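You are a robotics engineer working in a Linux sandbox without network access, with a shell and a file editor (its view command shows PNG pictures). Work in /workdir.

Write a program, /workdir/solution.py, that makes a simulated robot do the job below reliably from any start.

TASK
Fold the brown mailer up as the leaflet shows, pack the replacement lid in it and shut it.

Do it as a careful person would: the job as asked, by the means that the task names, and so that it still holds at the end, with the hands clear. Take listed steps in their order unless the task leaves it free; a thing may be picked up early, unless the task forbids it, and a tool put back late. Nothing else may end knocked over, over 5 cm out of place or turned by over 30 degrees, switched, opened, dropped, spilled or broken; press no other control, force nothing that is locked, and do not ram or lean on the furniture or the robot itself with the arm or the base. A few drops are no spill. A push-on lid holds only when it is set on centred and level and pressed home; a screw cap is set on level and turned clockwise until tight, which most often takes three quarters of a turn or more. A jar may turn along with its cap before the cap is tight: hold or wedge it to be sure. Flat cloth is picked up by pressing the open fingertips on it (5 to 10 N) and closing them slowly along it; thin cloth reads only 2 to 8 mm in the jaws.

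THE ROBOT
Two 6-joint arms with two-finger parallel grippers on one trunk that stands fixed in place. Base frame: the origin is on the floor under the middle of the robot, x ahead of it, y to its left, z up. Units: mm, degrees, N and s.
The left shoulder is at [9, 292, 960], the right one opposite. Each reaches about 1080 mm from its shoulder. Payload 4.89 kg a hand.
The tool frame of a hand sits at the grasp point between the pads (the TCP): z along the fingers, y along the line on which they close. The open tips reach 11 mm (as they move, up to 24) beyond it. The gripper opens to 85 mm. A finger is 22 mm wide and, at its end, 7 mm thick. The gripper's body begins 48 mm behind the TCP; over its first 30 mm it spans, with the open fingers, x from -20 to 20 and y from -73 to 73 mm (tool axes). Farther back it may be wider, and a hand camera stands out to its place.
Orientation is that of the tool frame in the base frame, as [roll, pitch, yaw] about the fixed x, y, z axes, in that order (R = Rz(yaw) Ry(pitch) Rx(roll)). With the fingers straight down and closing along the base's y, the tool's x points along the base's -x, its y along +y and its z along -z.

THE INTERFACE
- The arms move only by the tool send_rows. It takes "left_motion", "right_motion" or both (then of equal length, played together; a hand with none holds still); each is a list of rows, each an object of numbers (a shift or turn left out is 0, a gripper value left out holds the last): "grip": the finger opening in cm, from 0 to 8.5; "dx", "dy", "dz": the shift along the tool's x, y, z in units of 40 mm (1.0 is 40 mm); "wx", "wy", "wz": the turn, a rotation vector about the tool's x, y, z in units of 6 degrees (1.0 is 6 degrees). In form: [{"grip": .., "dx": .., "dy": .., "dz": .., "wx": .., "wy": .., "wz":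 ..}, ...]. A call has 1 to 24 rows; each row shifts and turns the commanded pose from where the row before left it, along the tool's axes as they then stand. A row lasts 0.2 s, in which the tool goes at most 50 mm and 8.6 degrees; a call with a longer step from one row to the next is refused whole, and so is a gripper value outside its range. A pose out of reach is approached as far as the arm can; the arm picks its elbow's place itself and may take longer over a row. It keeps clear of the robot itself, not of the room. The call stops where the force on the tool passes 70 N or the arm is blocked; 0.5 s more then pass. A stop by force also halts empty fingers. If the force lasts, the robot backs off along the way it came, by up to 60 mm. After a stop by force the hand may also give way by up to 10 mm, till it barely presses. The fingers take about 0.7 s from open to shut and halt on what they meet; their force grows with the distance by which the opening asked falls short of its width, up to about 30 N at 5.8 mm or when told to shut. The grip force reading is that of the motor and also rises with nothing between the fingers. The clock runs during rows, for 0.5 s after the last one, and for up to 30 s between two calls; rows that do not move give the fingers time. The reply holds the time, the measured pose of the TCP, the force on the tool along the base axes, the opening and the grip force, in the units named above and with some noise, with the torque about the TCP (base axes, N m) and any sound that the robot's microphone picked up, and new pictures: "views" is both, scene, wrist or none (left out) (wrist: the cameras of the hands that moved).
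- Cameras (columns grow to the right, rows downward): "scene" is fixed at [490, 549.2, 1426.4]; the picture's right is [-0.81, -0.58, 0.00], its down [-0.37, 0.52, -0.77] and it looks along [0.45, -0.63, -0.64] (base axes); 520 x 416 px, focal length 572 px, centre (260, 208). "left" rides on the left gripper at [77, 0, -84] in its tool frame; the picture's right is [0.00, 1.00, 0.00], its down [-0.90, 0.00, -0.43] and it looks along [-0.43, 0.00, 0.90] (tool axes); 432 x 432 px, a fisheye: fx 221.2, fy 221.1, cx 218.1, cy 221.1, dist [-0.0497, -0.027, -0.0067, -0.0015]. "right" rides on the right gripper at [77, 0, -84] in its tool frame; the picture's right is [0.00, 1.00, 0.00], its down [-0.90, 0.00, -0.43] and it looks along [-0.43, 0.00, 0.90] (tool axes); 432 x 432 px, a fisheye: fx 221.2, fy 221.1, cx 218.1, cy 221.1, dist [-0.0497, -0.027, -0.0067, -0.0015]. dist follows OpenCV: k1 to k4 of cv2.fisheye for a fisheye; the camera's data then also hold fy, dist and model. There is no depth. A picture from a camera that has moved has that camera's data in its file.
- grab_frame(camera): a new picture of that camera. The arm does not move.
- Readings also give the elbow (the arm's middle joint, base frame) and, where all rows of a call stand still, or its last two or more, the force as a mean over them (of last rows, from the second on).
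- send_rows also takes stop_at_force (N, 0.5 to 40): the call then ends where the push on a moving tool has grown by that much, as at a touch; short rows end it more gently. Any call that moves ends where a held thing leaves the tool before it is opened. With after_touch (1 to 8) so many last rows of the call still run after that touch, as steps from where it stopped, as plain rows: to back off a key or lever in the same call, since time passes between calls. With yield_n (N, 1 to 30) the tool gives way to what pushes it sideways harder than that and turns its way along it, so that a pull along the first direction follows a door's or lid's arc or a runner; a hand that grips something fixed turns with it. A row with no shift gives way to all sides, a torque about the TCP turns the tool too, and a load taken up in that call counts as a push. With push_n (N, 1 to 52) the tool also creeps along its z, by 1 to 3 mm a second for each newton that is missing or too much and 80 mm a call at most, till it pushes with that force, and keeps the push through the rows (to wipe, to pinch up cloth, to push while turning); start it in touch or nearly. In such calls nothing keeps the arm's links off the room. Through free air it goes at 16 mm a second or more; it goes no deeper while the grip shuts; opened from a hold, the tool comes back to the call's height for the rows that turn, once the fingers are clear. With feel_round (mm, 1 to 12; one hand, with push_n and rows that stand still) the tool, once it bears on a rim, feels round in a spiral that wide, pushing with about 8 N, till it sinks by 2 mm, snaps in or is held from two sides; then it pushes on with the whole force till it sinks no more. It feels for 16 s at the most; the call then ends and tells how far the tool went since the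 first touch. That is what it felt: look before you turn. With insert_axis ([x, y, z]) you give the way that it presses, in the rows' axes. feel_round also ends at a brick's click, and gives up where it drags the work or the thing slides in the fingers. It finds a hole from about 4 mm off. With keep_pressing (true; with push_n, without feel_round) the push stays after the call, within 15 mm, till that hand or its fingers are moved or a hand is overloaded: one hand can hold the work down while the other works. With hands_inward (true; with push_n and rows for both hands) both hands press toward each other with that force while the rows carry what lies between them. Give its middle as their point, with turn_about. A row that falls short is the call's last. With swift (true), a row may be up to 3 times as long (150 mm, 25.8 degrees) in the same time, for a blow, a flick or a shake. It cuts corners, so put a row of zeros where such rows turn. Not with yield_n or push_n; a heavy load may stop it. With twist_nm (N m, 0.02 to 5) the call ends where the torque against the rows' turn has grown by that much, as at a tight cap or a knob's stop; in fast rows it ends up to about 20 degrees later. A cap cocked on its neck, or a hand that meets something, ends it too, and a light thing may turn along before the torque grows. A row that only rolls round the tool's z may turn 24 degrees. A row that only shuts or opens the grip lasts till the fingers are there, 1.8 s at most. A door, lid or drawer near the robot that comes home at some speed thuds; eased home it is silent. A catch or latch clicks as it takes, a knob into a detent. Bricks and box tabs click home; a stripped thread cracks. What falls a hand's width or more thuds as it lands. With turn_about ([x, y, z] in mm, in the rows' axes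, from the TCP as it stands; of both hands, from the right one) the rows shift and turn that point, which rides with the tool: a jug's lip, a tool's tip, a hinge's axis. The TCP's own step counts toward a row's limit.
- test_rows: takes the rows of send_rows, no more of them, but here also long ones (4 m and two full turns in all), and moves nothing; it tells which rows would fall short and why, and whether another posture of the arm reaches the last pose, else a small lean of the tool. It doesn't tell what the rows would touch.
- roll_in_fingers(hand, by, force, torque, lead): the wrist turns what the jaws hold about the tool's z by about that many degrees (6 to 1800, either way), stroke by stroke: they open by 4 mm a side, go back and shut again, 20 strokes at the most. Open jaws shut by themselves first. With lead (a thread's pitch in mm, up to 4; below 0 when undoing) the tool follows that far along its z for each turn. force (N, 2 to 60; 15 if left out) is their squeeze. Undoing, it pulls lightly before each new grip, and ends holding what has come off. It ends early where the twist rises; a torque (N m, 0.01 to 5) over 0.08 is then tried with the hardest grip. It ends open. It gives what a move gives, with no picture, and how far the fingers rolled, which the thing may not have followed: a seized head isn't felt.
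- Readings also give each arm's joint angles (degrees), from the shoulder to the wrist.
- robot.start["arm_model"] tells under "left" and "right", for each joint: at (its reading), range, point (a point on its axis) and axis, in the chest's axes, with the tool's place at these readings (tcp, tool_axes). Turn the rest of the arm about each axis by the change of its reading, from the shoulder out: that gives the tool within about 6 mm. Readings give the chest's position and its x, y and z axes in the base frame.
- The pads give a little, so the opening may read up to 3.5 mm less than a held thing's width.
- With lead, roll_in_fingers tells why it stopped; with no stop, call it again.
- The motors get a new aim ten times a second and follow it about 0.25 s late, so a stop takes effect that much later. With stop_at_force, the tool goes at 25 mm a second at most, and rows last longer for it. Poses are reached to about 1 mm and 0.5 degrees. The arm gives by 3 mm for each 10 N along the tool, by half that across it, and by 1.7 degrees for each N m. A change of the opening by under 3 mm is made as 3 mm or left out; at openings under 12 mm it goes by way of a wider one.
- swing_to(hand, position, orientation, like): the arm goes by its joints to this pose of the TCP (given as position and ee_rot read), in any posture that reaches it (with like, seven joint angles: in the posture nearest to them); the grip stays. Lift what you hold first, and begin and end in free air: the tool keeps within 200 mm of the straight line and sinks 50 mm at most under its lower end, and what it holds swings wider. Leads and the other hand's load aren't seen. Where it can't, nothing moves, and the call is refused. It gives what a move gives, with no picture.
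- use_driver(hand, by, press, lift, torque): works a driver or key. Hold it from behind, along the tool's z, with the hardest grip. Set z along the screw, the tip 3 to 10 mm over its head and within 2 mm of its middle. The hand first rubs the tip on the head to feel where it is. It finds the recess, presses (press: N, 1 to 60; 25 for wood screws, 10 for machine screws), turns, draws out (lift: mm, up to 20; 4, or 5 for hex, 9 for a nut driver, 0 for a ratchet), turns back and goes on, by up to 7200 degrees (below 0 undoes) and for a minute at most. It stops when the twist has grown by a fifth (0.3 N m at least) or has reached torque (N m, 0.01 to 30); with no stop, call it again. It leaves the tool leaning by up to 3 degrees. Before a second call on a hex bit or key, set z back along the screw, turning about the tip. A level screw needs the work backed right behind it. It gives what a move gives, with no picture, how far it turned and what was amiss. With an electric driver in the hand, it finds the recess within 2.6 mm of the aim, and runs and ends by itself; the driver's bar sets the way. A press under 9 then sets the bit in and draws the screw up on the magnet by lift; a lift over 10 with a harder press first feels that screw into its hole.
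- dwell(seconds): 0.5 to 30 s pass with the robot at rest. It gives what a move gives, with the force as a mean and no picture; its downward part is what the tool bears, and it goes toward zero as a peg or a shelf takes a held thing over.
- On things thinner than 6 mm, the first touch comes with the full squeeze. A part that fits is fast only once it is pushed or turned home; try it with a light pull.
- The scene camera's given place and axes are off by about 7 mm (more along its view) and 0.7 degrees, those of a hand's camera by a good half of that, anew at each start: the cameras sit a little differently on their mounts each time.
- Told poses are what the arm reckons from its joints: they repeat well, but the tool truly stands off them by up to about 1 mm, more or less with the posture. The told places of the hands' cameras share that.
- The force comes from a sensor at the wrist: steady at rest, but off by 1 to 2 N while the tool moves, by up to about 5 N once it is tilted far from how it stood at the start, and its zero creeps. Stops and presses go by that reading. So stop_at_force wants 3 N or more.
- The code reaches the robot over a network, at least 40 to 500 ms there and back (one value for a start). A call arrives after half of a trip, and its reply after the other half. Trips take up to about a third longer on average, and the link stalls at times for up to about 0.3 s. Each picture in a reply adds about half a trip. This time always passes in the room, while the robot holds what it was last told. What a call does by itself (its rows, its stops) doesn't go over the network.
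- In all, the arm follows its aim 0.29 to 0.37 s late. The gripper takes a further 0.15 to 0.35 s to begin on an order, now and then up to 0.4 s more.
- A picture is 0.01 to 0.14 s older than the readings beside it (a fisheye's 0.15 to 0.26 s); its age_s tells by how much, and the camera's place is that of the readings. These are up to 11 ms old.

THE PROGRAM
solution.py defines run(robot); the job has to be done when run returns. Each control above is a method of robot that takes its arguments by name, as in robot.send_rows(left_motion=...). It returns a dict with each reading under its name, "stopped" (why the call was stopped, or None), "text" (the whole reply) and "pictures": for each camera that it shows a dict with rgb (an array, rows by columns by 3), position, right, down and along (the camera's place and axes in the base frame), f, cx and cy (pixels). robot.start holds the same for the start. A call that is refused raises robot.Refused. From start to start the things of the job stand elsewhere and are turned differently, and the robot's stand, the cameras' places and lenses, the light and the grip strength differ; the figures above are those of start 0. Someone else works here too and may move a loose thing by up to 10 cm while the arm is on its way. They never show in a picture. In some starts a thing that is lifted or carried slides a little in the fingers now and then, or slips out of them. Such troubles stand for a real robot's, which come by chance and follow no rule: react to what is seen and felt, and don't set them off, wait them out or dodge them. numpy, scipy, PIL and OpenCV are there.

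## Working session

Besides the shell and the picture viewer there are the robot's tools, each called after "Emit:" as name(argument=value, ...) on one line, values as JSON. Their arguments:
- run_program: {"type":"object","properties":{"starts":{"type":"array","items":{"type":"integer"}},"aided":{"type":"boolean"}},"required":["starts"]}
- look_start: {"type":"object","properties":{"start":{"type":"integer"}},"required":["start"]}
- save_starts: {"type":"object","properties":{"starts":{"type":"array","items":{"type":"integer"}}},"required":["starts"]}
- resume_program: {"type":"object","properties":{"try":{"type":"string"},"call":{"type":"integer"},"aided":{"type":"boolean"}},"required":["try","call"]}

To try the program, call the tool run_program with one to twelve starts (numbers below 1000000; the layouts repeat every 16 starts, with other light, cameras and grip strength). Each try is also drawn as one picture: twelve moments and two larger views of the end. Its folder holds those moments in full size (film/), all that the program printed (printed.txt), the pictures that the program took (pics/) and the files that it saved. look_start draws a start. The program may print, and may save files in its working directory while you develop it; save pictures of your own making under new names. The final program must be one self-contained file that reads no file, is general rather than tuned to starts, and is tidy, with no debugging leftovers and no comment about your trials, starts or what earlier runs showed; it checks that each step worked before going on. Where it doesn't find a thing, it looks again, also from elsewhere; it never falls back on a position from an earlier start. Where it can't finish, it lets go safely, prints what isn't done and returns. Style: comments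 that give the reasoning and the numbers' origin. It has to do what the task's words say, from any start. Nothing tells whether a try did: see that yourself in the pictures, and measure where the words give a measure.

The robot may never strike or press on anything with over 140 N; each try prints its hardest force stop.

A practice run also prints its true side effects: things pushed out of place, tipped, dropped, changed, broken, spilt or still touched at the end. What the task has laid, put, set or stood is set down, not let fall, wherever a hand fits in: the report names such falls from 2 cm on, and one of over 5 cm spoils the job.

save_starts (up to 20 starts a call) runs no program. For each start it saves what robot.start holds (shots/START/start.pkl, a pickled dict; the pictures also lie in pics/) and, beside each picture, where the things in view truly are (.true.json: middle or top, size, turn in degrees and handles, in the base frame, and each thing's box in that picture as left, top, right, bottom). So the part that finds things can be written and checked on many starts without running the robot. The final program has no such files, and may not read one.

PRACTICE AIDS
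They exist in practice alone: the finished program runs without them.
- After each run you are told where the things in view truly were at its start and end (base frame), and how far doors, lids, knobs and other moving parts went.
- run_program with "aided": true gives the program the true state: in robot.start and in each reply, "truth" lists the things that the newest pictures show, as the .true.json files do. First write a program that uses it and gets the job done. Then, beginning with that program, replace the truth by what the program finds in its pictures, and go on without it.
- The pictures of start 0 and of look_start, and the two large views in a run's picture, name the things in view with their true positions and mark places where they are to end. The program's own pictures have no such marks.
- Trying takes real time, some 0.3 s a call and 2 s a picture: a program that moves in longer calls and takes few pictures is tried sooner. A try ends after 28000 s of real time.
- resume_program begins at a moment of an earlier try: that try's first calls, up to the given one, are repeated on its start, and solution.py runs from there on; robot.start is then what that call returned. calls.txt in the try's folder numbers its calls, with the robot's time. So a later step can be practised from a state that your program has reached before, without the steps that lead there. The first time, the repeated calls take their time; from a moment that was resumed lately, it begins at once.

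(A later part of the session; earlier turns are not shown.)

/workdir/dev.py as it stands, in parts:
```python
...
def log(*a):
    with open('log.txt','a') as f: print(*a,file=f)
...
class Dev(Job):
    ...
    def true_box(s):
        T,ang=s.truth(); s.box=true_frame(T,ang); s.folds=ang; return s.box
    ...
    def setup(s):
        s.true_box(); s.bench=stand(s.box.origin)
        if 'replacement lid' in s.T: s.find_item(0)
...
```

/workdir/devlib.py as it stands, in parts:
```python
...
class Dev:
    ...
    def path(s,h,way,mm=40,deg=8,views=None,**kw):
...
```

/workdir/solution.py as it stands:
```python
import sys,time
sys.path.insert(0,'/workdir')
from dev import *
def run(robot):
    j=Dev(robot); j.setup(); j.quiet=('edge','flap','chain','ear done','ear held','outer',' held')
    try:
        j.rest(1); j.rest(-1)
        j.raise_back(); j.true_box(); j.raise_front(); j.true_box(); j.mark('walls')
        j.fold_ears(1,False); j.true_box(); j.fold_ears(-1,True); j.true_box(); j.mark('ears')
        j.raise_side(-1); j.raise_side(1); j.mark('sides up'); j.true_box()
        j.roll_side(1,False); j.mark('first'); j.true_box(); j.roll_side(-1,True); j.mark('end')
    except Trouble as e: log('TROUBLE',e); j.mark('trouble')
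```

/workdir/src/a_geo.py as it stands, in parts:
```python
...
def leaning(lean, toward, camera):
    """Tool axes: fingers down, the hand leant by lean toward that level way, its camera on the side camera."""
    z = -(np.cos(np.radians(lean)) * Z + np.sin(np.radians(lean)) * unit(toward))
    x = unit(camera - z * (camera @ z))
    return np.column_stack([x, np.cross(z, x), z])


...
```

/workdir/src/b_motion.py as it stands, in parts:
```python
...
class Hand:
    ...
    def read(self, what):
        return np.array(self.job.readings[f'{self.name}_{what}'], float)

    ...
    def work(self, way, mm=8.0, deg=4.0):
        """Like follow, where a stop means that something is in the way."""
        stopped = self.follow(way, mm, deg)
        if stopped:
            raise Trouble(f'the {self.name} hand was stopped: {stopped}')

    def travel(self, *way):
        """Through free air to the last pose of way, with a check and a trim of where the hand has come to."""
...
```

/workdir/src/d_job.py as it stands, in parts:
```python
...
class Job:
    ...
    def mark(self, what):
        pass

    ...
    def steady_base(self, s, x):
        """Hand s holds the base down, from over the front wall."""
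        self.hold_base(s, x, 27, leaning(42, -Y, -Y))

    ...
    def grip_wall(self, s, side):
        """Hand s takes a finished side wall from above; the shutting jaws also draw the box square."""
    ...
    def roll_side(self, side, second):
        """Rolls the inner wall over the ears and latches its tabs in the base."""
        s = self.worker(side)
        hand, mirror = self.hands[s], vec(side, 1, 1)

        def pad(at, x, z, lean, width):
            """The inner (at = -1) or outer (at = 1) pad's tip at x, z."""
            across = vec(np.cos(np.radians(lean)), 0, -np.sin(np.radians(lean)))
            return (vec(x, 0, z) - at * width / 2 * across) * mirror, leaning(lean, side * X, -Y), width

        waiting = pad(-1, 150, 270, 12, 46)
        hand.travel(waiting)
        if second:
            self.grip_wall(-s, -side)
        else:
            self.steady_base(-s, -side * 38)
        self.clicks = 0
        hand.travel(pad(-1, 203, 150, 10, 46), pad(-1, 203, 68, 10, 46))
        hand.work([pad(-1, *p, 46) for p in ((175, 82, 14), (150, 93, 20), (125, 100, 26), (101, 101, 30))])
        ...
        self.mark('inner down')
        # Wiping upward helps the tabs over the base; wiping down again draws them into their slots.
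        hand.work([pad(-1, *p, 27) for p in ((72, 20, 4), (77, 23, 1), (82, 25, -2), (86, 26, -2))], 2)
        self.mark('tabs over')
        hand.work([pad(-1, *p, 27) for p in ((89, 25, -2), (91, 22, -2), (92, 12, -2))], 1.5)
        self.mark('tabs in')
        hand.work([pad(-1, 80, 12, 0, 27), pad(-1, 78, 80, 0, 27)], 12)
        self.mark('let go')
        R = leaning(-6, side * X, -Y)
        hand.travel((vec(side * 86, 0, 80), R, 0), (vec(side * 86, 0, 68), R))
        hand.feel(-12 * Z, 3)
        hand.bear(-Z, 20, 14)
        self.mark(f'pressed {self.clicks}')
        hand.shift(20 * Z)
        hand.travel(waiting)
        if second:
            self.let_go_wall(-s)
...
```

View /workdir/runs/044_start3/film.png

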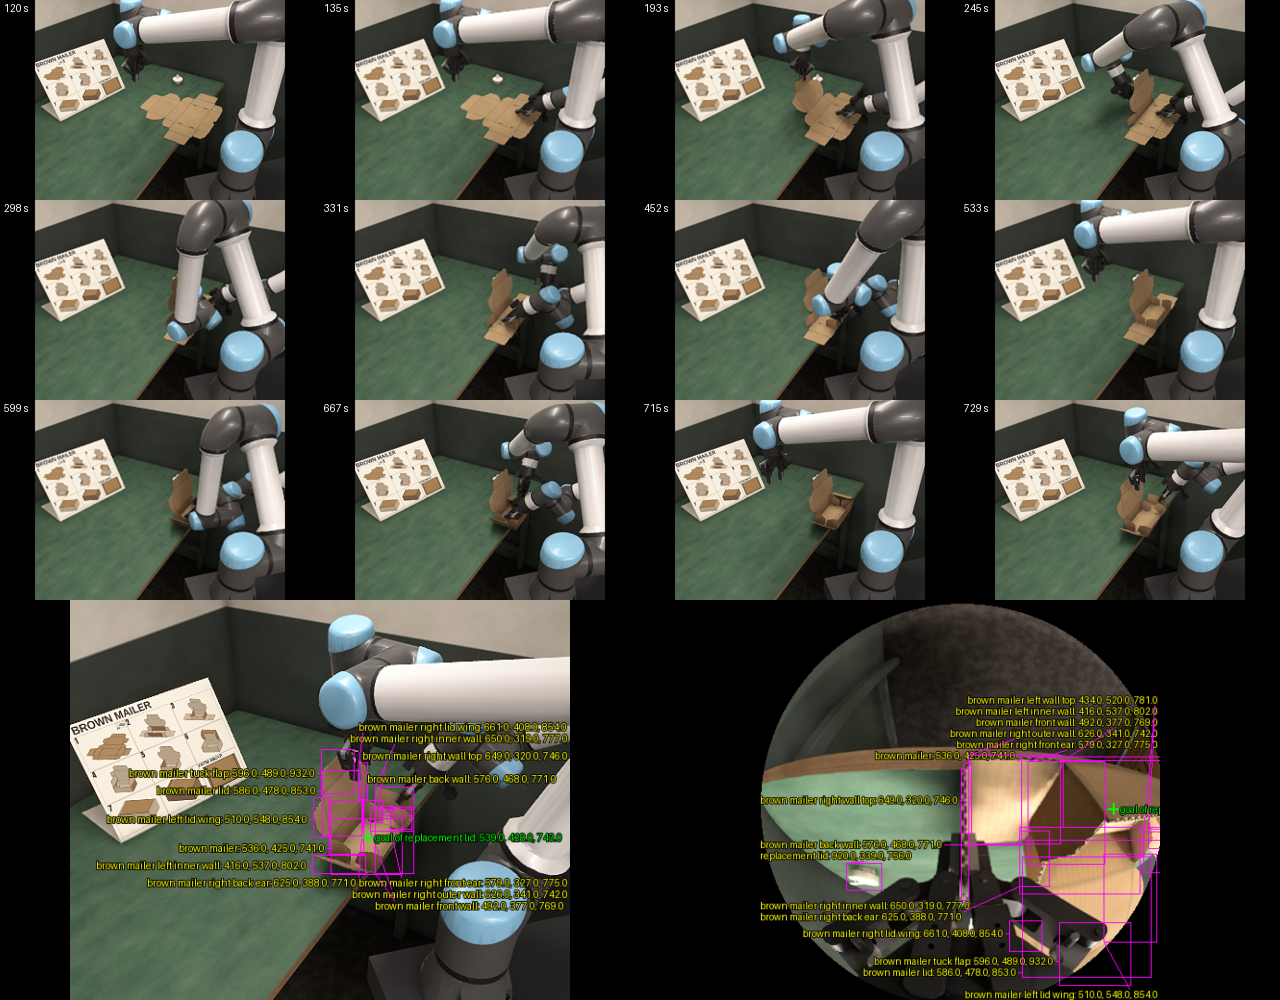

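```bash
cd /workdir && for r in 029 030 031 032 033 034 035; do echo == $r; cut -c1-190 runs/${r}_start3/log.txt | tail -22; done; cat runs/039_start3/solution.py
```

```text
== 029
#200 ('front ear', -1) held: off [ 2.8 16.1] 2.4 | Lbe=-34 Lfe=152 Rbe=77 Rfe=70 Rw=3 back=84 flap=3 front=79 lid=-14 | l F[-1  1  0] w0.0 r F[ 5  5 32] w0.0
#204 front ear done: off [ 2.8 16. ] 2.4 | Lbe=-34 Lfe=91 Rbe=77 Rfe=70 Rw=3 back=84 front=78 lid=-14 | l F[0 1 0] w0.0 r F[ 5  5 33] w0.0
#213 ('back ear', -1) held: off [ 3.2 16.6] 1.0 | Lbe=134 Lfe=91 Rbe=77 Rfe=70 Rw=3 back=87 front=78 lid=-14 | l F[-1  1 -2] w0.0 r F[ 6  2 33] w0.0
#217 back ear done: off [ 3.3 16.5] 1.1 | Lbe=79 Lfe=91 Rbe=77 Rfe=70 Rw=3 back=85 front=78 lid=-14 | l F[-1  1  0] w0.0 r F[ 5  3 32] w0.0
#235 ears: off [0. 0.] 0.0 | Lbe=79 Lfe=91 Rfe=70 Rw=3 back=85 flap=3 front=78 lid=-14 | l F[0 0 0] w0.0 r F[0 0 0] w0.0
#258 squared: off [-0.2 -2.6] -0.6 tilt 4 z[740.0, 748.0, 744.0, 745.0] | Lbe=79 Lfe=91 Rbe=77 Rfe=70 Rw=3 back=92 flap=3 front=92 lid=-10 | l F[0 2 2] w0.0 r F[ 1 -3  0] w0.0
#281 square: off [0. 0.] 0.0 | Lbe=79 Lfe=91 Rfe=70 Rw=3 back=92 flap=3 front=92 lid=-10 | l F[0 0 0] w0.0 r F[0 0 0] w0.0
#299 ('outer', -1) held: off [-0.  -0.1] -0.2 | Lbe=90 Lfe=91 Lo=90 Rbe=77 Rfe=70 Rw=3 back=84 flap=3 front=92 lid=-10 | l F[-2 -1 -3] w0.0 r F[ 0  0 31] w0.0
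#303 outer done: off [ 0.1 -0.2] -0.1 | Lbe=82 Lfe=91 Lo=50 Rbe=77 Rfe=70 Rw=3 back=84 front=92 lid=-10 | l F[ 0  0 -2] w0.0 r F[ 0  1 31] w0.0
#332 ('outer', 1) held: off [ 0.5 -0.4] -0.0 | Lbe=79 Lfe=91 Lo=50 Rbe=90 Rfe=90 Ro=90 Rw=3 back=81 flap=3 front=81 lid=-11 | l F[-3  3 31] w0.0 r F[ 4 -4 -2] w0.0
#336 outer done: off [ 0.4 -0.4] 0.0 | Lbe=79 Lfe=91 Lo=50 Rbe=80 Rfe=87 Ro=50 Rw=3 back=81 front=81 lid=-11 | l F[-3  3 31] w0.0 r F[ 1 -1 -1] w0.0
#350 outer: off [ 0.4 -0.5] -0.0 | Lbe=79 Lfe=91 Lo=50 Rfe=87 Rw=3 back=81 flap=3 front=81 lid=-11 | l F[0 0 0] w0.0 r F[0 0 0] w0.0
#369 chain upright: off [-0.8 -1.5] 1.6 | Lbe=79 Lfe=87 Lo=49 Rbe=89 Rfe=89 Ri=3 Ro=87 Rt=4 Rw=3 back=80 front=87 lid=-11 | l F[ 1 -1  1] w46.0 r F[ 2  2 31] w0.0
#373 inner level: off [-0.8 -1.4] 1.9 | Lbe=79 Lfe=86 Lo=49 Rbe=90 Rfe=90 Ri=26 Ro=90 Rt=60 Rw=3 back=81 front=87 lid=-11 | l F[ 0 -1  4] w46.8 r F[ 1  1 31] w0.0
#377 inner down: off [-0.8 -1.4] 2.1 | Lbe=80 Lfe=86 Lo=47 Rbe=90 Rfe=90 Ri=60 Ro=90 Rt=70 Rw=3 back=82 front=87 lid=-11 | l F[-1  0  2] w46.4 r F[ 2  1 31] w0.0
#381 width 38: off [-0.8 -1.4] 2.1 | Lbe=80 Lfe=86 Lo=47 Rfe=89 Ri=69 Ro=87 Rt=72 Rw=3 back=83 front=87 lid=-11 | l F[-1  1  3] w38.0 r F[ 2  1 31] w0.0
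#385 width 30: off [-0.9 -1.5] 2.0 | Lbe=80 Lfe=86 Lo=47 Rfe=89 Ri=80 Ro=88 Rt=72 Rw=3 back=83 front=87 lid=-11 | l F[-2  0  0] w30.4 r F[ 2  0 31] w0.0
#389 width 24: off [-0.8 -1.4] 2.1 | Lbe=80 Lfe=86 Lo=47 Rfe=89 Ri=88 Ro=88 Rt=73 Rw=3 back=83 front=87 lid=-11 | l F[-2  0  0] w24.8 r F[ 2  0 31] w0.0
#393 width 18: off [-0.5 -1.6] 2.3 | Lbe=80 Lfe=86 Lo=47 Rfe=89 Ri=96 Ro=89 Rt=73 Rw=3 back=83 front=87 lid=-11 | l F[-2  0  0] w17.9 r F[ 2  0 31] w0.0
#397 width 12: off [-0.6 -1.5] 2.3 | Lbe=80 Lfe=85 Lo=47 Rbe=89 Rfe=90 Ri=105 Ro=90 Rt=70 Rw=3 back=83 front=87 lid=-11 | l F[-6 -2  3] w13.3 r F[ 2  0 31] w0.0
#401 pinched: off [-0.5 -1.6] 2.3 | Lbe=80 Lfe=85 Lo=47 Rbe=90 Rfe=90 Ri=110 Ro=90 Rt=70 Rw=3 back=83 front=87 lid=-11 | l F[-5 -2  2] w10.0 r F[ 2  0 31] w0.0
#406 let go: off [-0.4 -1.5] 2.3 | Lbe=80 Lfe=85 Lo=47 Rbe=81 Rfe=87 Ri=63 Ro=52 Rt=42 Rw=3 back=83 front=87 lid=-11 | l F[0 0 1] w30.4 r F[ 2  0 31] w0.0
== 030
#9 start [89.6 -1.5 22.3]: off [0. 0.] 0.0 | Lbe=80 Lfe=85 Lo=47 Rbe=90 Rfe=90 Ri=110 Ro=90 Rt=70 Rw=3 back=83 front=87 lid=-11 | l F[-5 -2  2] w10.0 r F[ 2  0 31] w0.0
#13 down [89.7 -1.4 22.3]: off [0.1 0.1] 0.0 | Lbe=80 Lfe=85 Lo=47 Rbe=90 Rfe=90 Ri=110 Ro=90 Rt=70 Rw=3 back=83 front=87 lid=-11 | l F[-6 -3  6] w10.0 r F[ 2  0 31] w0.0
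#17 down [89.7 -1.4 22.2]: off [0.1 0.1] 0.0 | Lbe=80 Lfe=85 Lo=47 Rbe=90 Rfe=90 Ri=110 Ro=90 Rt=70 Rw=3 back=83 front=87 lid=-11 | l F[-7 -3  9] w10.0 r F[ 2  1 31] w0.0
#21 down [89.9 -1.4 22.2]: off [0.3 0.1] 0.1 | Lbe=80 Lfe=85 Lo=47 Rbe=90 Rfe=90 Ri=110 Ro=90 Rt=70 Rw=3 back=83 front=87 lid=-11 | l F[-8 -4 14] w10.0 r F[ 2  1 31] w0.0
#25 down [89.9 -1.4 22.2]: off [0.5 0.3] 0.2 | Lbe=80 Lfe=85 Lo=47 Rbe=90 Rfe=90 Ri=110 Ro=90 Rt=70 Rw=3 back=83 front=87 lid=-11 | l F[-8 -4 16] w10.0 r F[ 3  1 31] w0.0
#29 down [90.  -1.3 22.2]: off [0.5 0.3] 0.2 | Lbe=80 Lfe=85 Lo=47 Rbe=90 Rfe=90 Ri=110 Ro=90 Rt=70 Rw=3 back=83 front=87 lid=-11 | l F[-9 -5 21] w10.0 r F[ 3  2 30] w0.0
#33 down [90.1 -1.2 22.1]: off [0.6 0.4] 0.1 | Lbe=80 Lfe=84 Lo=47 Rbe=90 Rfe=90 Ri=109 Ro=90 Rt=71 Rw=3 back=83 front=87 lid=-11 | l F[-10  -5  23] w10.0 r F[ 3  2 30] w0.0
#38 free: off [0.4 0.3] 0.2 | Lbe=80 Lfe=84 Lo=47 Rbe=82 Rfe=87 Ri=66 Ro=54 Rt=43 Rw=3 back=83 front=87 lid=-11 | l F[0 0 1] w30.4 r F[ 2  0 32] w0.0
== 031
#9 start [76.5 -0.8 54. ]: off [0.2 0. ] 0.0 | Lbe=79 Lfe=86 Lo=49 Rbe=90 Rfe=90 Ri=26 Ro=90 Rt=61 Rw=3 back=82 front=87 lid=-11 | l F[ 0 -1  4] w46.8 r F[ 1  1 31] w0.0
#13 w46 [75.   0.6 46.4]: off [-0.1 -0.1] 0.1 | Lbe=79 Lfe=86 Lo=47 Rbe=90 Rfe=90 Ri=31 Ro=90 Rt=70 Rw=3 back=82 flap=3 front=87 lid=-11 | l F[1 0 4] w46.4 r F[ 1  1 31] w0.0
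#17 w41 [76.3  0.2 36.3]: off [0.  0.1] 0.2 | Lbe=80 Lfe=86 Lo=47 Rfe=90 Ri=38 Ro=90 Rt=84 Rw=3 back=84 flap=3 front=87 lid=-11 | l F[0 0 4] w39.6 r F[ 1  0 31] w0.0
#21 w34 [78.8  0.7 27.5]: off [0.1 0. ] 0.2 | Lbe=81 Lfe=86 Lo=47 Rfe=90 Ri=49 Ro=90 Rt=91 Rw=3 back=84 front=87 lid=-11 | l F[-1  0  3] w34.5 r F[ 2  1 31] w0.0
#25 w27 [81.8  0.2 20.6]: off [ 0.1 -0.1] 0.2 | Lbe=82 Lfe=86 Lo=47 Rfe=89 Ri=61 Ro=89 Rt=94 Rw=3 back=85 front=87 lid=-11 | l F[-1 -1  2] w27.6 r F[ 1  0 31] w0.0
#29 w21 [84.   1.  18.4]: off [ 0. -0.] 0.3 | Lbe=82 Lfe=86 Lo=47 Rfe=89 Ri=67 Ro=89 Rt=95 Rw=3 back=85 front=87 lid=-11 | l F[-5  0  6] w22.8 r F[ 2  1 31] w0.0
#33 w16 [84.1  1.  18.3]: off [ 0.4 -0.2] 0.4 | Lbe=82 Lfe=85 Lo=47 Rfe=89 Ri=68 Ro=89 Rt=94 Rw=3 back=85 front=87 lid=-11 | l F[-12   0  13] w22.4 r F[ 2  0 31] w0.0
#37 w13 [85.3  1.1 18.9]: off [ 0.6 -0.2] 0.3 | Lbe=82 Lfe=85 Lo=47 Rfe=89 Ri=77 Ro=89 Rt=88 Rw=3 back=85 front=87 lid=-11 | l F[-14  -2  22] w20.4 r F[ 2  1 31] w0.0
#41 pinch: off [0.9 0. ] 0.4 | Lbe=82 Lfe=85 Lo=47 Rfe=89 Ri=78 Ro=89 Rt=87 Rw=3 back=85 front=87 lid=-11 | l F[-16  -3  22] w20.4 r F[ 3  1 31] w0.0
#46 free: off [0.8 0.2] 0.7 | Lbe=82 Lfe=84 Lo=47 Rbe=90 Rfe=90 Ri=109 Ro=90 Rt=70 Rw=3 back=85 front=88 lid=-11 | l F[0 0 1] w30.4 r F[ 2  0 31] w0.0
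== 032
{'Rt': 69.5, 'Lbe': 81.8, 'Lfe': 84.3, 'Lo': 47.2, 'back': 85.1, 'Ri': 108.9, 'Ro': 89.8, 'Rw': 2.8, 'front': 87.5, 'Rbe': 89.5, 'Lt': -0.1, 'lid': -11.3, 'Li': -0.0, 'Lw': 1.0}
{'name': 'brown mailer right inner wall', 'centre': [645.0, 316.0, 773.0], 'handles': [[645.0, 316.0, 753.0]], 'moves': 'turns', 'axis': [-0.63, -0.77, 0.0], 'pivot': [646.0, 315.0, 802.0], 
taken
taken
== 033
#9 start [76.5 -0.8 54. ]: off [0.2 0. ] 0.0 | Lbe=79 Lfe=86 Lo=49 Rbe=90 Rfe=90 Ri=26 Ro=90 Rt=61 Rw=3 back=82 front=87 lid=-11 | l F[ 0 -1  4] w46.8 r F[ 1  1 31] w0.0
#13 w46 [75.   0.7 46.1]: off [-0.1 -0. ] 0.2 | Lbe=79 Lfe=86 Lo=47 Rbe=90 Rfe=90 Ri=31 Ro=90 Rt=70 Rw=3 back=82 flap=3 front=87 lid=-11 | l F[1 0 4] w46.4 r F[ 1  1 31] w0.0
#17 w41 [75.7 -0.2 36.9]: off [-0.1 -0. ] 0.1 | Lbe=80 Lfe=86 Lo=47 Rfe=90 Ri=38 Ro=90 Rt=83 Rw=3 back=84 flap=3 front=87 lid=-11 | l F[ 0 -1  4] w39.6 r F[ 1  1 31] w0.0
#21 w34 [78.9  0.3 28.3]: off [0.1 0. ] 0.2 | Lbe=81 Lfe=86 Lo=47 Rfe=90 Ri=49 Ro=90 Rt=91 Rw=3 back=84 front=87 lid=-11 | l F[-1 -1  3] w34.1 r F[ 1  1 31] w0.0
#25 w27 [82.6  0.3 23.3]: off [ 0.1 -0.1] 0.2 | Lbe=82 Lfe=86 Lo=47 Rfe=90 Ri=61 Ro=89 Rt=93 Rw=3 back=85 front=87 lid=-11 | l F[-2  0  2] w27.6 r F[ 1  0 31] w0.0
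#29 x72.0 [85.8  0.1 22.2]: off [ 0.  -0.1] 0.3 | Lbe=82 Lfe=86 Lo=47 Rfe=89 Ri=65 Ro=89 Rt=94 Rw=3 back=85 front=87 lid=-11 | l F[-2  0  2] w27.6 r F[ 1  0 31] w0.0
#33 x76.0 [88.3  0.5 23.2]: off [ 0.2 -0.1] 0.4 | Lbe=82 Lfe=85 Lo=47 Rfe=89 Ri=68 Ro=89 Rt=94 Rw=3 back=85 front=87 lid=-11 | l F[-7  1  0] w28.3 r F[ 2  0 31] w0.0
#37 x80.0 [89.4  0.5 23.5]: off [ 0.5 -0.2] 0.4 | Lbe=82 Lfe=85 Lo=47 Rfe=89 Ri=68 Ro=89 Rt=94 Rw=3 back=85 front=87 lid=-11 | l F[-14   1   2] w29.6 r F[ 3  0 31] w0.0
#41 x83.0 [92.2  0.3 23.4]: off [ 1.5 -0.4] 0.6 | Lbe=82 Lfe=85 Lo=47 Rfe=89 Ri=75 Ro=89 Rt=89 Rw=3 back=85 front=87 lid=-11 | l F[-15   0   4] w30.4 r F[ 4  0 32] w0.0
#45 x85.0 [93.6  0.5 23.8]: off [ 1.8 -0.3] 0.4 | Lbe=82 Lfe=85 Lo=47 Rfe=89 Ri=81 Ro=89 Rt=85 Rw=3 back=85 front=87 lid=-11 | l F[-17   0   4] w30.4 r F[ 4  0 31] w0.0
#49 x86.5 [95.2  0.4 23.9]: off [ 2.1 -0.1] 0.4 | Lbe=82 Lfe=84 Lo=47 Rfe=89 Ri=86 Ro=89 Rt=82 Rw=3 back=85 front=87 lid=-11 | l F[-17   1   4] w30.8 r F[ 5  0 32] w0.0
#53 x88.0 [95.8  0.7 23.7]: off [ 2.3 -0.1] 0.5 | Lbe=82 Lfe=84 Lo=47 Rfe=89 Ri=87 Ro=89 Rt=81 Rw=3 back=85 front=88 lid=-11 | l F[-19  -2   6] w31.2 r F[ 5  0 31] w0.0
#57 x88.0 [96.2  0.8 23.8]: off [ 2.7 -0.2] 0.7 | Lbe=82 Lfe=84 Lo=47 Rfe=89 Ri=88 Ro=89 Rt=80 Rw=3 back=85 front=88 lid=-11 | l F[-18  -1   9] w30.8 r F[ 6  0 31] w0.0
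#61 x88.0 [96.5  0.8 23.8]: off [ 2.8 -0.3] 0.7 | Lbe=82 Lfe=84 Lo=47 Rfe=89 Ri=88 Ro=89 Rt=80 Rw=3 back=85 front=88 lid=-11 | l F[-18  -2  13] w31.2 r F[ 6  0 31] w0.0
#65 x88.0 [96.8  1.  22.5]: off [ 2.8 -0.4] 0.8 | Lbe=82 Lfe=84 Lo=47 Rfe=89 Ri=89 Ro=89 Rt=80 Rw=3 back=85 front=88 lid=-11 | l F[-19  -2  16] w31.2 r F[ 6  0 31] w0.0
#69 x88.0 [96.4  1.2 20.4]: off [ 2.7 -0.4] 0.6 | Lbe=81 Lfe=84 Lo=46 Rfe=89 Ri=89 Ro=89 Rt=79 Rw=3 back=85 front=88 lid=-11 | l F[-18  -2  16] w31.2 r F[ 6  0 31] w0.0
#74 free: off [ 2.7 -0.3] 0.8 | Lbe=81 Lfe=84 Lo=44 Rbe=83 Rfe=87 Ri=52 Ro=52 Rt=55 Rw=3 back=85 front=88 lid=-11 | l F[0 0 0] w27.2 r F[ 6  0 31] w0.0
== 034
#9 start [84.2 -1.2 22.7]: off [0. 0.] 0.0 | Lbe=80 Lfe=86 Lo=47 Rfe=89 Ri=88 Ro=88 Rt=73 Rw=3 back=83 front=87 lid=-11 | l F[-2  0  0] w24.8 r F[ 2  0 31] w0.0
#13 x75.0 [86.7 -0.4 23.1]: off [ 0.1 -0.1] 0.1 | Lbe=80 Lfe=86 Lo=47 Rfe=89 Ri=91 Ro=89 Rt=73 Rw=3 back=83 front=87 lid=-11 | l F[-1  0  2] w24.8 r F[ 2  0 31] w0.0
#17 x79.0 [90.7 -0.3 24. ]: off [ 0.2 -0.1] 0.1 | Lbe=80 Lfe=85 Lo=47 Rfe=89 Ri=96 Ro=89 Rt=72 Rw=3 back=83 front=87 lid=-11 | l F[-2  1  0] w24.8 r F[ 1  0 31] w0.0
#21 x83.0 [93.8  0.1 23.9]: off [ 0.2 -0.1] 0.1 | Lbe=80 Lfe=85 Lo=47 Rbe=89 Rfe=89 Ri=101 Ro=89 Rt=72 Rw=3 back=83 front=87 lid=-11 | l F[-4  0  1] w25.2 r F[ 1  0 31] w0.0
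#25 x85.0 [94.9  0.2 24.1]: off [ 0.3 -0.2] 0.1 | Lbe=80 Lfe=85 Lo=47 Rbe=89 Rfe=90 Ri=104 Ro=90 Rt=71 Rw=3 back=83 front=87 lid=-11 | l F[-6  1  0] w25.6 r F[ 2 -1 31] w0.0
#29 x86.5 [97.1  0.3 24.3]: off [ 0.2 -0.2] 0.2 | Lbe=80 Lfe=85 Lo=47 Rbe=90 Rfe=90 Ri=108 Ro=90 Rt=70 Rw=3 back=83 front=87 lid=-11 | l F[-6  0  2] w25.6 r F[ 2  0 31] w0.0
#33 x88.0 [98.6  0.5 24.4]: off [ 0.3 -0.1] 0.1 | Lbe=80 Lfe=85 Lo=47 Rbe=90 Rfe=90 Ri=111 Ro=90 Rt=69 Rw=3 back=83 front=87 lid=-11 | l F[-6  0  2] w25.6 r F[ 2  0 31] w0.0
#37 x88.0 [98.8  0.5 24.2]: off [ 0.4 -0.1] 0.1 | Lbe=80 Lfe=85 Lo=47 Rbe=90 Rfe=90 Ri=110 Ro=90 Rt=70 Rw=3 back=83 front=87 lid=-11 | l F[-7  0  4] w25.6 r F[ 2  1 31] w0.0
#41 x88.0 [98.5  0.2 21.3]: off [0.6 0. ] 0.2 | Lbe=80 Lfe=85 Lo=47 Rbe=90 Rfe=90 Ri=110 Ro=90 Rt=70 Rw=3 back=83 front=87 lid=-11 | l F[-5  1  3] w25.2 r F[ 2  0 31] w0.0
#45 x88.0 [98.5  0.5 19.3]: off [0.8 0.1] 0.3 | Lbe=80 Lfe=85 Lo=47 Rbe=90 Rfe=90 Ri=110 Ro=90 Rt=70 Rw=3 back=83 front=87 lid=-11 | l F[-6 -1  3] w25.6 r F[ 2  0 31] w0.0
#49 x88.0 [98.9  0.3 16.5]: off [0.8 0.1] 0.3 | Lbe=80 Lfe=84 Lo=47 Rbe=90 Rfe=90 Ri=110 Ro=90 Rt=70 Rw=3 back=83 front=87 lid=-11 | l F[-5 -1  3] w25.6 r F[ 2  0 32] w0.0
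#53 x88.0 [98.7  0.  14.4]: off [0.8 0.1] 0.3 | Lbe=80 Lfe=84 Lo=47 Rbe=90 Rfe=90 Ri=110 Ro=90 Rt=70 Rw=3 back=83 front=87 lid=-11 | l F[-5  1  2] w25.2 r F[ 3  0 31] w0.0
#58 free: off [0.8 0. ] 0.4 | Lbe=80 Lfe=84 Lo=47 Rbe=81 Rfe=87 Ri=65 Ro=52 Rt=42 Rw=3 back=83 front=88 lid=-11 | l F[0 0 0] w24.4 r F[ 2  0 32] w0.0
== 035
   STOP stopped in row 4 (left hand): the force on the tool passed its limit at 70 N (the readings are from after the stop); the
TROUBLE the left hand was stopped: stopped in row 4 (left hand): the force on the tool passed its limit at 70 N (the readings are from after the stop); the commanded pose is now the measured
#7 trouble: off [ 3.3 -0.1] 0.3 | Lbe=80 Lfe=83 Lo=41 Rfe=90 Ri=109 Ro=90 Rt=70 Rw=3 back=85 flap=3 front=88 lid=-12 | l F[-3  0  4] w9.2 r F[ 2 -1  0] w0.0
import sys,time
sys.path.insert(0,'/workdir')
from dev import *
def run(robot):
    j=Dev(robot); j.setup(); hand=j.hands[-1]; hand.opening=24; side=1
    def m(w):
        T,ang=j.truth(); log(j.n,w,hand.true_tip,[ang.get((k,1)) for k in('outer','top','inner','front ear','back ear')],ang.get('back'),ang.get('front'),hand.force,'tab %.2f %.2f'%tuple(on_panel(('inner',1),ang,217.3,0)[::2]))
    def pose(x, z, lean, at, width):
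            across = vec(np.cos(np.radians(lean)), 0, -np.sin(np.radians(lean)))
            return (vec(x, 0, z) - at * width / 2 * across) * [side, 1, 1], leaning(lean, side * X, -Y)
    try:
        for x,z,lean in ((75,24,3),(79,24,0),(83,24,-2),(85,24,-2),(86,23,-2),(87,22,-2),(88,21,-2),(89,20,-2),(90,19,-2),(91,18,-2),(92,17,-2),(93,15,-2),(93,13,-2),(93,11,-2),(91,9,-2),(89,7,-2)):
            hand.work([pose(x,z,lean,-1,24)]*2,3,2); m(x)
        hand.shift(-10*X); hand.shift(70*Z); j.mark('free')
    except Trouble as e: log('TROUBLE',e); j.mark('trouble')
```

```bash
cd /workdir && python - <<'E'
s=open('src/d_job.py').read()
a=s.index("        waiting = pad(-1, 150, 270, 12, 46)")
b=s.index("        R = leaning(-6, side * X, -Y)")
new='''        waiting = pad(-1, 150, 270, 12, 62)
        hand.travel(waiting)
        if second:
            self.grip_wall(-s, -side)
        else:
            self.steady_base(-s, -side * 38)
        self.clicks = 0
        hand.travel(pad(-1, 203, 150, 10, 62), pad(-1, 203, 72, 10, 62))
        hand.work([pad(-1, *p, 62) for p in ((175, 88, 14), (150, 101, 20), (125, 110, 26), (101, 113, 30))])
        hand.work([pad(-1, *p, 62) for p in ((80, 113, 30), (62, 104, 30), (47, 87, 28), (40, 65, 25))], 5)
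        self.mark('inner level')
        # The inner pad wipes toward the crease as the jaws close: its drag keeps the narrow top strip slanted,
        # and so the tabs clear of the base.
        for z, lean, width in ((25, 22, 58), (19, 20, 52), (17, 17, 46), (16, 14, 39), (17, 11, 32), (19, 8, 26)):
            hand.work([pad(1, 95.5, z, lean, width)] * 3, 3, 2)
            self.mark('inner down')
        hand.work([pad(-1, *p, 26) for p in ((76, 25, 4), (81, 29, 1), (85, 33, -2), (87, 35, -2))], 2)
        self.mark('tabs over')
        # Wiping down again draws the tabs into their slots.
        hand.work([pad(-1, *p, 26) for p in ((87, 26, -2), (90, 22, -2), (92, 17, -2), (93, 10, -2))], 1.5)
        self.mark('tabs in')
        hand.work([pad(-1, 80, 12, 0, 26), pad(-1, 78, 80, 0, 26)], 12)
        self.mark('let go')
'''
s=s[:a]+new+s[b:]
open('src/d_job.py','w').write(s)
E
cat > solution.py <<'E'
import sys,time
sys.path.insert(0,'/workdir')
from dev import *
def run(robot):
    j=Dev(robot); j.setup(); j.quiet=('edge','flap','chain','ear done','ear held','outer',' held')
    try:
        j.roll_side(1,False); j.mark('first'); j.true_box(); j.roll_side(-1,True); j.mark('end')
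    except Trouble as e: log('TROUBLE',e); j.mark('trouble')
E
sed -n 370,378p runs/044_start3/calls.txt | cut -c1-120
```

```text
370 638.6 s send_rows
371 638.6 s grab_frame
372 638.7 s grab_frame
373 638.8 s grab_frame
374 638.9 s grab_frame
375 639.0 s grab_frame
376 639.1 s grab_frame
377 642.5 s send_rows
378 643.6 s send_rows
```

Emit:
resume_program(try="044_start3", call=373, aided=true)

```text
start 3: the program ran to its end; ended at 729 s after 93 calls; force stops 0; side effects: post box right inner is still touched; picture: runs/045_start3/film.png
truly, at the start (base frame, mm): brown mailer middle [598.0, 566.0, 741.0], turned 8.0 degrees; replacement lid middle [691.0, 350.0, 756.0], turned 157.0 degrees; brown mailer inside top [597.0, 570.0, 743.0], turned 8.0 degrees; brown mailer left wall top middle [444.0, 544.0, 741.0], turned to 0.0 degrees (shut 90.0, open 0.0); brown mailer left outer wall middle [476.0, 549.0, 741.0], turned to -0.0 degrees (shut 90.0, open 0.0); brown mailer left inner wall middle [413.0, 540.0, 741.0], turned to 0.0 degrees (shut 90.0, open 0.0); brown mailer left back ear middle [472.0, 633.0, 741.0], turned to 0.0 degrees (shut 90.0, open 0.0); brown mailer left front ear middle [496.0, 467.0, 741.0], turned to -0.0 degrees (shut 90.0, open 0.0); brown mailer back wall middle [586.0, 651.0, 741.0], turned to -0.0 degrees (shut 90.0, open 0.0); brown mailer left lid wing middle [471.0, 720.0, 741.0], turned to 0.0 degrees (shut 90.0, open 0.0); brown mailer front wall middle [610.0, 482.0, 741.0], turned to 0.0 degrees (shut 90.0, open 0.0); brown mailer lid middle [574.0, 734.0, 741.0], turned to -0.0 degrees (shut 90.0, open 0.0); brown mailer right outer wall middle [719.0, 584.0, 741.0], turned to -0.0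 degrees (shut 90.0, open 0.0); brown mailer right back ear middle [699.0, 666.0, 741.0], turned to 0.0 degrees (shut 90.0, open 0.0); brown mailer tuck flap middle [562.0, 814.0, 741.0], turned to -0.0 degrees (shut 90.0, open 0.0); brown mailer right front ear middle [723.0, 499.0, 741.0], turned to -0.0 degrees (shut 90.0, open 0.0)
truly, at the end (base frame, mm): brown mailer middle [536.0, 424.0, 741.0], turned -43.0 degrees; replacement lid middle [920.0, 339.0, 756.0], turned 163.0 degrees; brown mailer inside top [539.0, 427.0, 743.0], turned -43.0 degrees; brown mailer right inner wall middle [649.0, 318.0, 781.0], turned to 32.7 degrees (shut 90.0, open 0.0); brown mailer right wall top middle [648.0, 319.0, 750.0], turned to 52.3 degrees (shut 90.0, open 0.0); brown mailer right front ear middle [580.0, 328.0, 774.0], turned to 71.6 degrees (shut 90.0, open 0.0); brown mailer right outer wall middle [626.0, 340.0, 744.0], turned to 5.0 degrees (shut 90.0, open 0.0); brown mailer right back ear middle [626.0, 387.0, 772.0], turned to 88.2 degrees (shut 90.0, open 0.0); brown mailer right lid wing middle [664.0, 409.0, 853.0], turned to 0.0 degrees (shut 90.0, open 0.0); brown mailer front wall middle [493.0, 378.0, 769.0], turned to 77.0 degrees (shut 90.0, open 0.0); brown mailer back wall middle [577.0, 467.0, 770.0], turned to 83.5 degrees (shut 90.0, open 0.0); brown mailer tuck flap middle [601.0, 493.0, 931.0], turned to 2.8 degrees (shut 90.0, open 0.0); brown mailer lid middle [589.0, 479.0, 852.0], turned to -7.4 degrees (shut 90.0, open 0.0); brown mailer left lid wing middle [514.0, 550.0, 853.0], turned to 0.0 degrees (shut 90.0, open 0.0); brown mailer left inner wall middle [416.0, 537.0, 802.0], turned to -0.0 degrees (shut 90.0, open 0.0); brown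 mailer left wall top middle [434.0, 520.0, 781.0], turned to -0.0 degrees (shut 90.0, open 0.0)
truly, parts that move: brown mailer left wall top turns from 90 (shut) to 0 (open) degrees: 0 at the start, 0 to 0 on the way, -0 at the end; brown mailer left outer wall turns from 90 (shut) to 0 (open) degrees: -0 at the start, -0 to 87.3 on the way, 40.5 at the end; brown mailer left inner wall turns from 90 (shut) to 0 (open) degrees: 0 at the start, 0 to 0 on the way, -0 at the end; brown mailer left back ear turns from 90 (shut) to 0 (open) degrees: 0 at the start, -45.1 to 152.5 on the way, 90.2 at the end; brown mailer left front ear turns from 90 (shut) to 0 (open) degrees: -0 at the start, -38 to 146.1 on the way, 81.7 at the end; brown mailer back wall turns from 90 (shut) to 0 (open) degrees: -0 at the start, -0 to 151.1 on the way, 83.5 at the end; brown mailer left lid wing turns from 90 (shut) to 0 (open) degrees: 0 at the start, 0 to 0 on the way, 0 at the end; brown mailer front wall turns from 90 (shut) to 0 (open) degrees: 0 at the start, 0 to 149.3 on the way, 77 at the end
```

```bash
cd /workdir && ./lastlog 230
```

```text
/workdir/runs/045_start3/
#22 inner level: off [ 0.  -0.5] 0.2 | Lbe=90 Lfe=84 Lo=48 Rbe=91 Rfe=90 Ri=12 Ro=90 Rt=73 back=88 front=86 lid=-7 | l F[1 0 3] w62.4 r F[ 1  0 33] w0.0
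#26 inner down: off [ 0.1 -0.5] 0.3 | Lbe=90 Lfe=84 Lo=48 Rfe=90 Ri=11 Ro=90 Rt=95 back=88 front=86 lid=-7 | l F[ 0 -1  2] w58.8 r F[ 2  0 33] w0.0
#30 inner down: off [-0.1 -0.6] 0.3 | Lbe=90 Lfe=84 Lo=48 Rfe=89 Ri=21 Ro=89 Rt=98 back=88 front=86 lid=-7 | l F[-2  0  2] w52.4 r F[ 2  0 33] w0.0
#34 inner down: off [-0.1 -0.5] 0.3 | Lbe=90 Lfe=84 Lo=48 Rfe=89 Ri=31 Ro=89 Rt=98 back=88 front=86 lid=-7 | l F[-1 -1  2] w46.8 r F[ 2  0 33] w0.0
#38 inner down: off [-0.  -0.6] 0.2 | Lbe=90 Lfe=84 Lo=48 Rfe=89 Ri=41 Ro=89 Rt=98 back=88 front=86 lid=-7 | l F[-1  1  2] w39.3 r F[ 2  0 33] w0.0
#42 inner down: off [ 0.  -0.5] 0.3 | Lbe=90 Lfe=84 Lo=48 Rfe=89 Ri=50 Ro=89 Rt=98 back=88 front=86 lid=-7 | l F[-2  0  2] w32.4 r F[ 2  0 33] w0.0
#46 inner down: off [ 0.1 -0.5] 0.3 | Lbe=90 Lfe=84 Lo=48 Rfe=89 Ri=57 Ro=89 Rt=98 back=88 front=86 lid=-7 | l F[-2  0  0] w26.8 r F[ 2  0 33] w0.0
#50 tabs over: off [ 2.2 -0.3] 0.4 | Lbe=90 Lfe=83 Lo=48 Rfe=89 Ri=64 Ro=89 Rt=97 back=88 front=86 lid=-7 | l F[-18   0  -2] w29.2 r F[ 6  0 33] w0.0
#54 tabs in: off [ 3.3 -0.5] 0.7 | Lbe=90 Lfe=82 Lo=45 Rfe=89 Ri=66 Ro=89 Rt=96 back=88 front=86 lid=-7 | l F[-35  -2  39] w34.1 r F[ 9  1 32] w0.0
#58 let go: off [ 3.5 -0.6] 0.7 | Lbe=90 Lfe=82 Lo=43 Rbe=89 Rfe=89 Ri=39 Ro=56 Rt=62 back=88 front=86 lid=-7 | l F[0 0 0] w25.6 r F[ 9 -1 32] w0.0
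#67 pressed 0: off [ 3.3 -0.4] 0.8 | Lbe=90 Lfe=82 Lo=41 Rbe=89 Rfe=88 Ri=55 Ro=53 Rt=64 back=88 front=86 lid=-7 | l F[-4 -2 22] w0.0 r F[ 8  0 32] w0.0
#81 first: off [1.4 0.3] 1.0 | Lbe=90 Lfe=81 Lo=40 Rfe=89 Ri=37 back=88 flap=3 front=86 lid=-7 | l F[1 0 0] w62.8 r F[-1  0  0] w0.0
TROUBLE the side wall is not between the fingers
#93 trouble: off [-66.3  17.3] -0.1 | Rbe=88 Rfe=72 Ri=33 Ro=5 Rt=52 back=84 flap=3 front=77 lid=-7 | l F[0 0 0] w62.8 r F[ 1 -1 -1] w2.9
```

```bash
cd /workdir && python - <<'E'
s=open('src/d_job.py').read()
a=s.index("        waiting = pad(-1, 150, 270, 12, 62)")
b=s.index("        R = leaning(-6, side * X, -Y)")
new='''        waiting = pad(-1, 150, 270, 12, 46)
        hand.travel(waiting)
        if second:
            self.grip_wall(-s, -side)
        else:
            self.steady_base(-s, -side * 38)
        self.clicks = 0
        hand.travel(pad(-1, 203, 150, 10, 46), pad(-1, 203, 68, 10, 46))
        hand.work([pad(-1, *p, 46) for p in ((175, 82, 14), (150, 93, 20), (125, 100, 26), (101, 101, 30))])
        hand.work([pad(-1, x, z, 30, 46) for x, z in ((85, 101), (70, 95), (60, 82), (56, 66))], 5)
        self.mark('inner level')
        for z, lean, width in ((32, 25, 46), (24, 20, 42), (16, 13, 37), (12, 6, 32)):
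            hand.work([pad(1, 95.5, z + 3, lean, width)] * 2 + [pad(1, 95.5, z, lean, width)], 3, 2)
        self.mark('inner down')
        # The tabs now meet the base.  Pinched right behind them they slide on, and prise the top strip up.
        for z in np.arange(12, 19, 0.7):
            width = float(hand.read('gripper_width'))
            if width < 12:
                break
            tip, R, _ = pad(1, 96.5, z, 0, width - 2)
            hand.work([(tip, R, max(width - 6, 0))] * 4, 3, 2)
            self.mark(f'pinch {hand.true_tip}')
        self.mark('tabs over')
        # The inner pad alone then wipes down the wall, and so draws the tabs into their slots.
        hand.work([pad(-1, 87, 20, -2, 24), pad(-1, 87, 27, -2, 24)], 2)
        self.mark('one pad')
        hand.work([pad(-1, *p, 24) for p in ((90, 23, -2), (92, 18, -2), (93, 10, -2))], 1.5)
        self.mark('tabs in')
        hand.work([pad(-1, 80, 12, 0, 24), pad(-1, 78, 80, 0, 24)], 12)
        self.mark('let go')
'''
s=s[:a]+new+s[b:]
open('src/d_job.py','w').write(s)
E
```

```text
(no output)
```

Emit:
resume_program(try="044_start3", call=373, aided=true)

```text
start 3: the program ran to its end; ended at 821 s after 202 calls; force stops 0; side effects: none; picture: runs/046_start3/film.png
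truly, at the start (base frame, mm): brown mailer middle [598.0, 566.0, 741.0], turned 8.0 degrees; replacement lid middle [691.0, 350.0, 756.0], turned 157.0 degrees; brown mailer inside top [597.0, 570.0, 743.0], turned 8.0 degrees; brown mailer left wall top middle [444.0, 544.0, 741.0], turned to 0.0 degrees (shut 90.0, open 0.0); brown mailer left outer wall middle [476.0, 549.0, 741.0], turned to -0.0 degrees (shut 90.0, open 0.0); brown mailer left inner wall middle [413.0, 540.0, 741.0], turned to 0.0 degrees (shut 90.0, open 0.0); brown mailer left back ear middle [472.0, 633.0, 741.0], turned to 0.0 degrees (shut 90.0, open 0.0); brown mailer left front ear middle [496.0, 467.0, 741.0], turned to -0.0 degrees (shut 90.0, open 0.0); brown mailer back wall middle [586.0, 651.0, 741.0], turned to -0.0 degrees (shut 90.0, open 0.0); brown mailer left lid wing middle [471.0, 720.0, 741.0], turned to 0.0 degrees (shut 90.0, open 0.0); brown mailer front wall middle [610.0, 482.0, 741.0], turned to 0.0 degrees (shut 90.0, open 0.0); brown mailer lid middle [574.0, 734.0, 741.0], turned to -0.0 degrees (shut 90.0, open 0.0); brown mailer right outer wall middle [719.0, 584.0, 741.0], turned to -0.0 degrees (shut 90.0, open 0.0); brown mailer right back ear middle [699.0, 666.0, 741.0], turned to 0.0 degrees (shut 90.0, open 0.0); brown mailer tuck flap middle [562.0, 814.0, 741.0], turned to -0.0 degrees (shut 90.0, open 0.0); brown mailer right front ear middle [723.0, 499.0, 741.0], turned to -0.0 degrees (shut 90.0, open 0.0)
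truly, at the end (base frame, mm): brown mailer middle [571.0, 366.0, 741.0], turned -43.0 degrees; replacement lid middle [920.0, 339.0, 756.0], turned 163.0 degrees; brown mailer inside top [574.0, 369.0, 743.0], turned -43.0 degrees; brown mailer left lid wing middle [542.0, 485.0, 855.0], turned to 0.0 degrees (shut 90.0, open 0.0); brown mailer tuck flap middle [624.0, 422.0, 933.0], turned to 2.8 degrees (shut 90.0, open 0.0); brown mailer left wall top middle [477.0, 456.0, 790.0], turned to 29.1 degrees (shut 90.0, open 0.0); brown mailer left inner wall middle [496.0, 438.0, 802.0], turned to 81.4 degrees (shut 90.0, open 0.0); brown mailer lid middle [617.0, 414.0, 854.0], turned to -7.4 degrees (shut 90.0, open 0.0); brown mailer left back ear middle [528.0, 451.0, 770.0], turned to 90.3 degrees (shut 90.0, open 0.0); brown mailer left outer wall middle [490.0, 443.0, 764.0], turned to 51.2 degrees (shut 90.0, open 0.0); brown mailer left front ear middle [483.0, 406.0, 770.0], turned to 86.6 degrees (shut 90.0, open 0.0); brown mailer back wall middle [611.0, 408.0, 771.0], turned to 88.8 degrees (shut 90.0, open 0.0); brown mailer right lid wing middle [692.0, 343.0, 855.0], turned to 0.0 degrees (shut 90.0, open 0.0); brown mailer front wall middle [532.0, 325.0, 770.0], turned to 88.4 degrees (shut 90.0, open 0.0); brown mailer right front ear middle [615.0, 281.0, 770.0], turned to 89.5 degrees (shut 90.0, open 0.0); brown mailer right wall top middle [637.0, 304.0, 799.0], turned to 92.6 degrees (shut 90.0, open 0.0)
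truly, parts that move: brown mailer left wall top turns from 90 (shut) to 0 (open) degrees: 0 at the start, 0 to 58.2 on the way, 29.1 at the end; brown mailer left outer wall turns from 90 (shut) to 0 (open) degrees: -0 at the start, -0 to 90.6 on the way, 51.2 at the end; brown mailer left inner wall turns from 90 (shut) to 0 (open) degrees: 0 at the start, 0 to 141.2 on the way, 81.4 at the end; brown mailer left back ear turns from 90 (shut) to 0 (open) degrees: 0 at the start, 0 to 90.3 on the way, 90.3 at the end; brown mailer left front ear turns from 90 (shut) to 0 (open) degrees: -0 at the start, -0 to 90.1 on the way, 86.6 at the end; brown mailer back wall turns from 90 (shut) to 0 (open) degrees: -0 at the start, -0 to 88.8 on the way, 88.8 at the end; brown mailer left lid wing turns from 90 (shut) to 0 (open) degrees: 0 at the start, 0 to 0 on the way, 0 at the end; brown mailer front wall turns from 90 (shut) to 0 (open) degrees: 0 at the start, 0 to 88.4 on the way, 88.4 at the end
```

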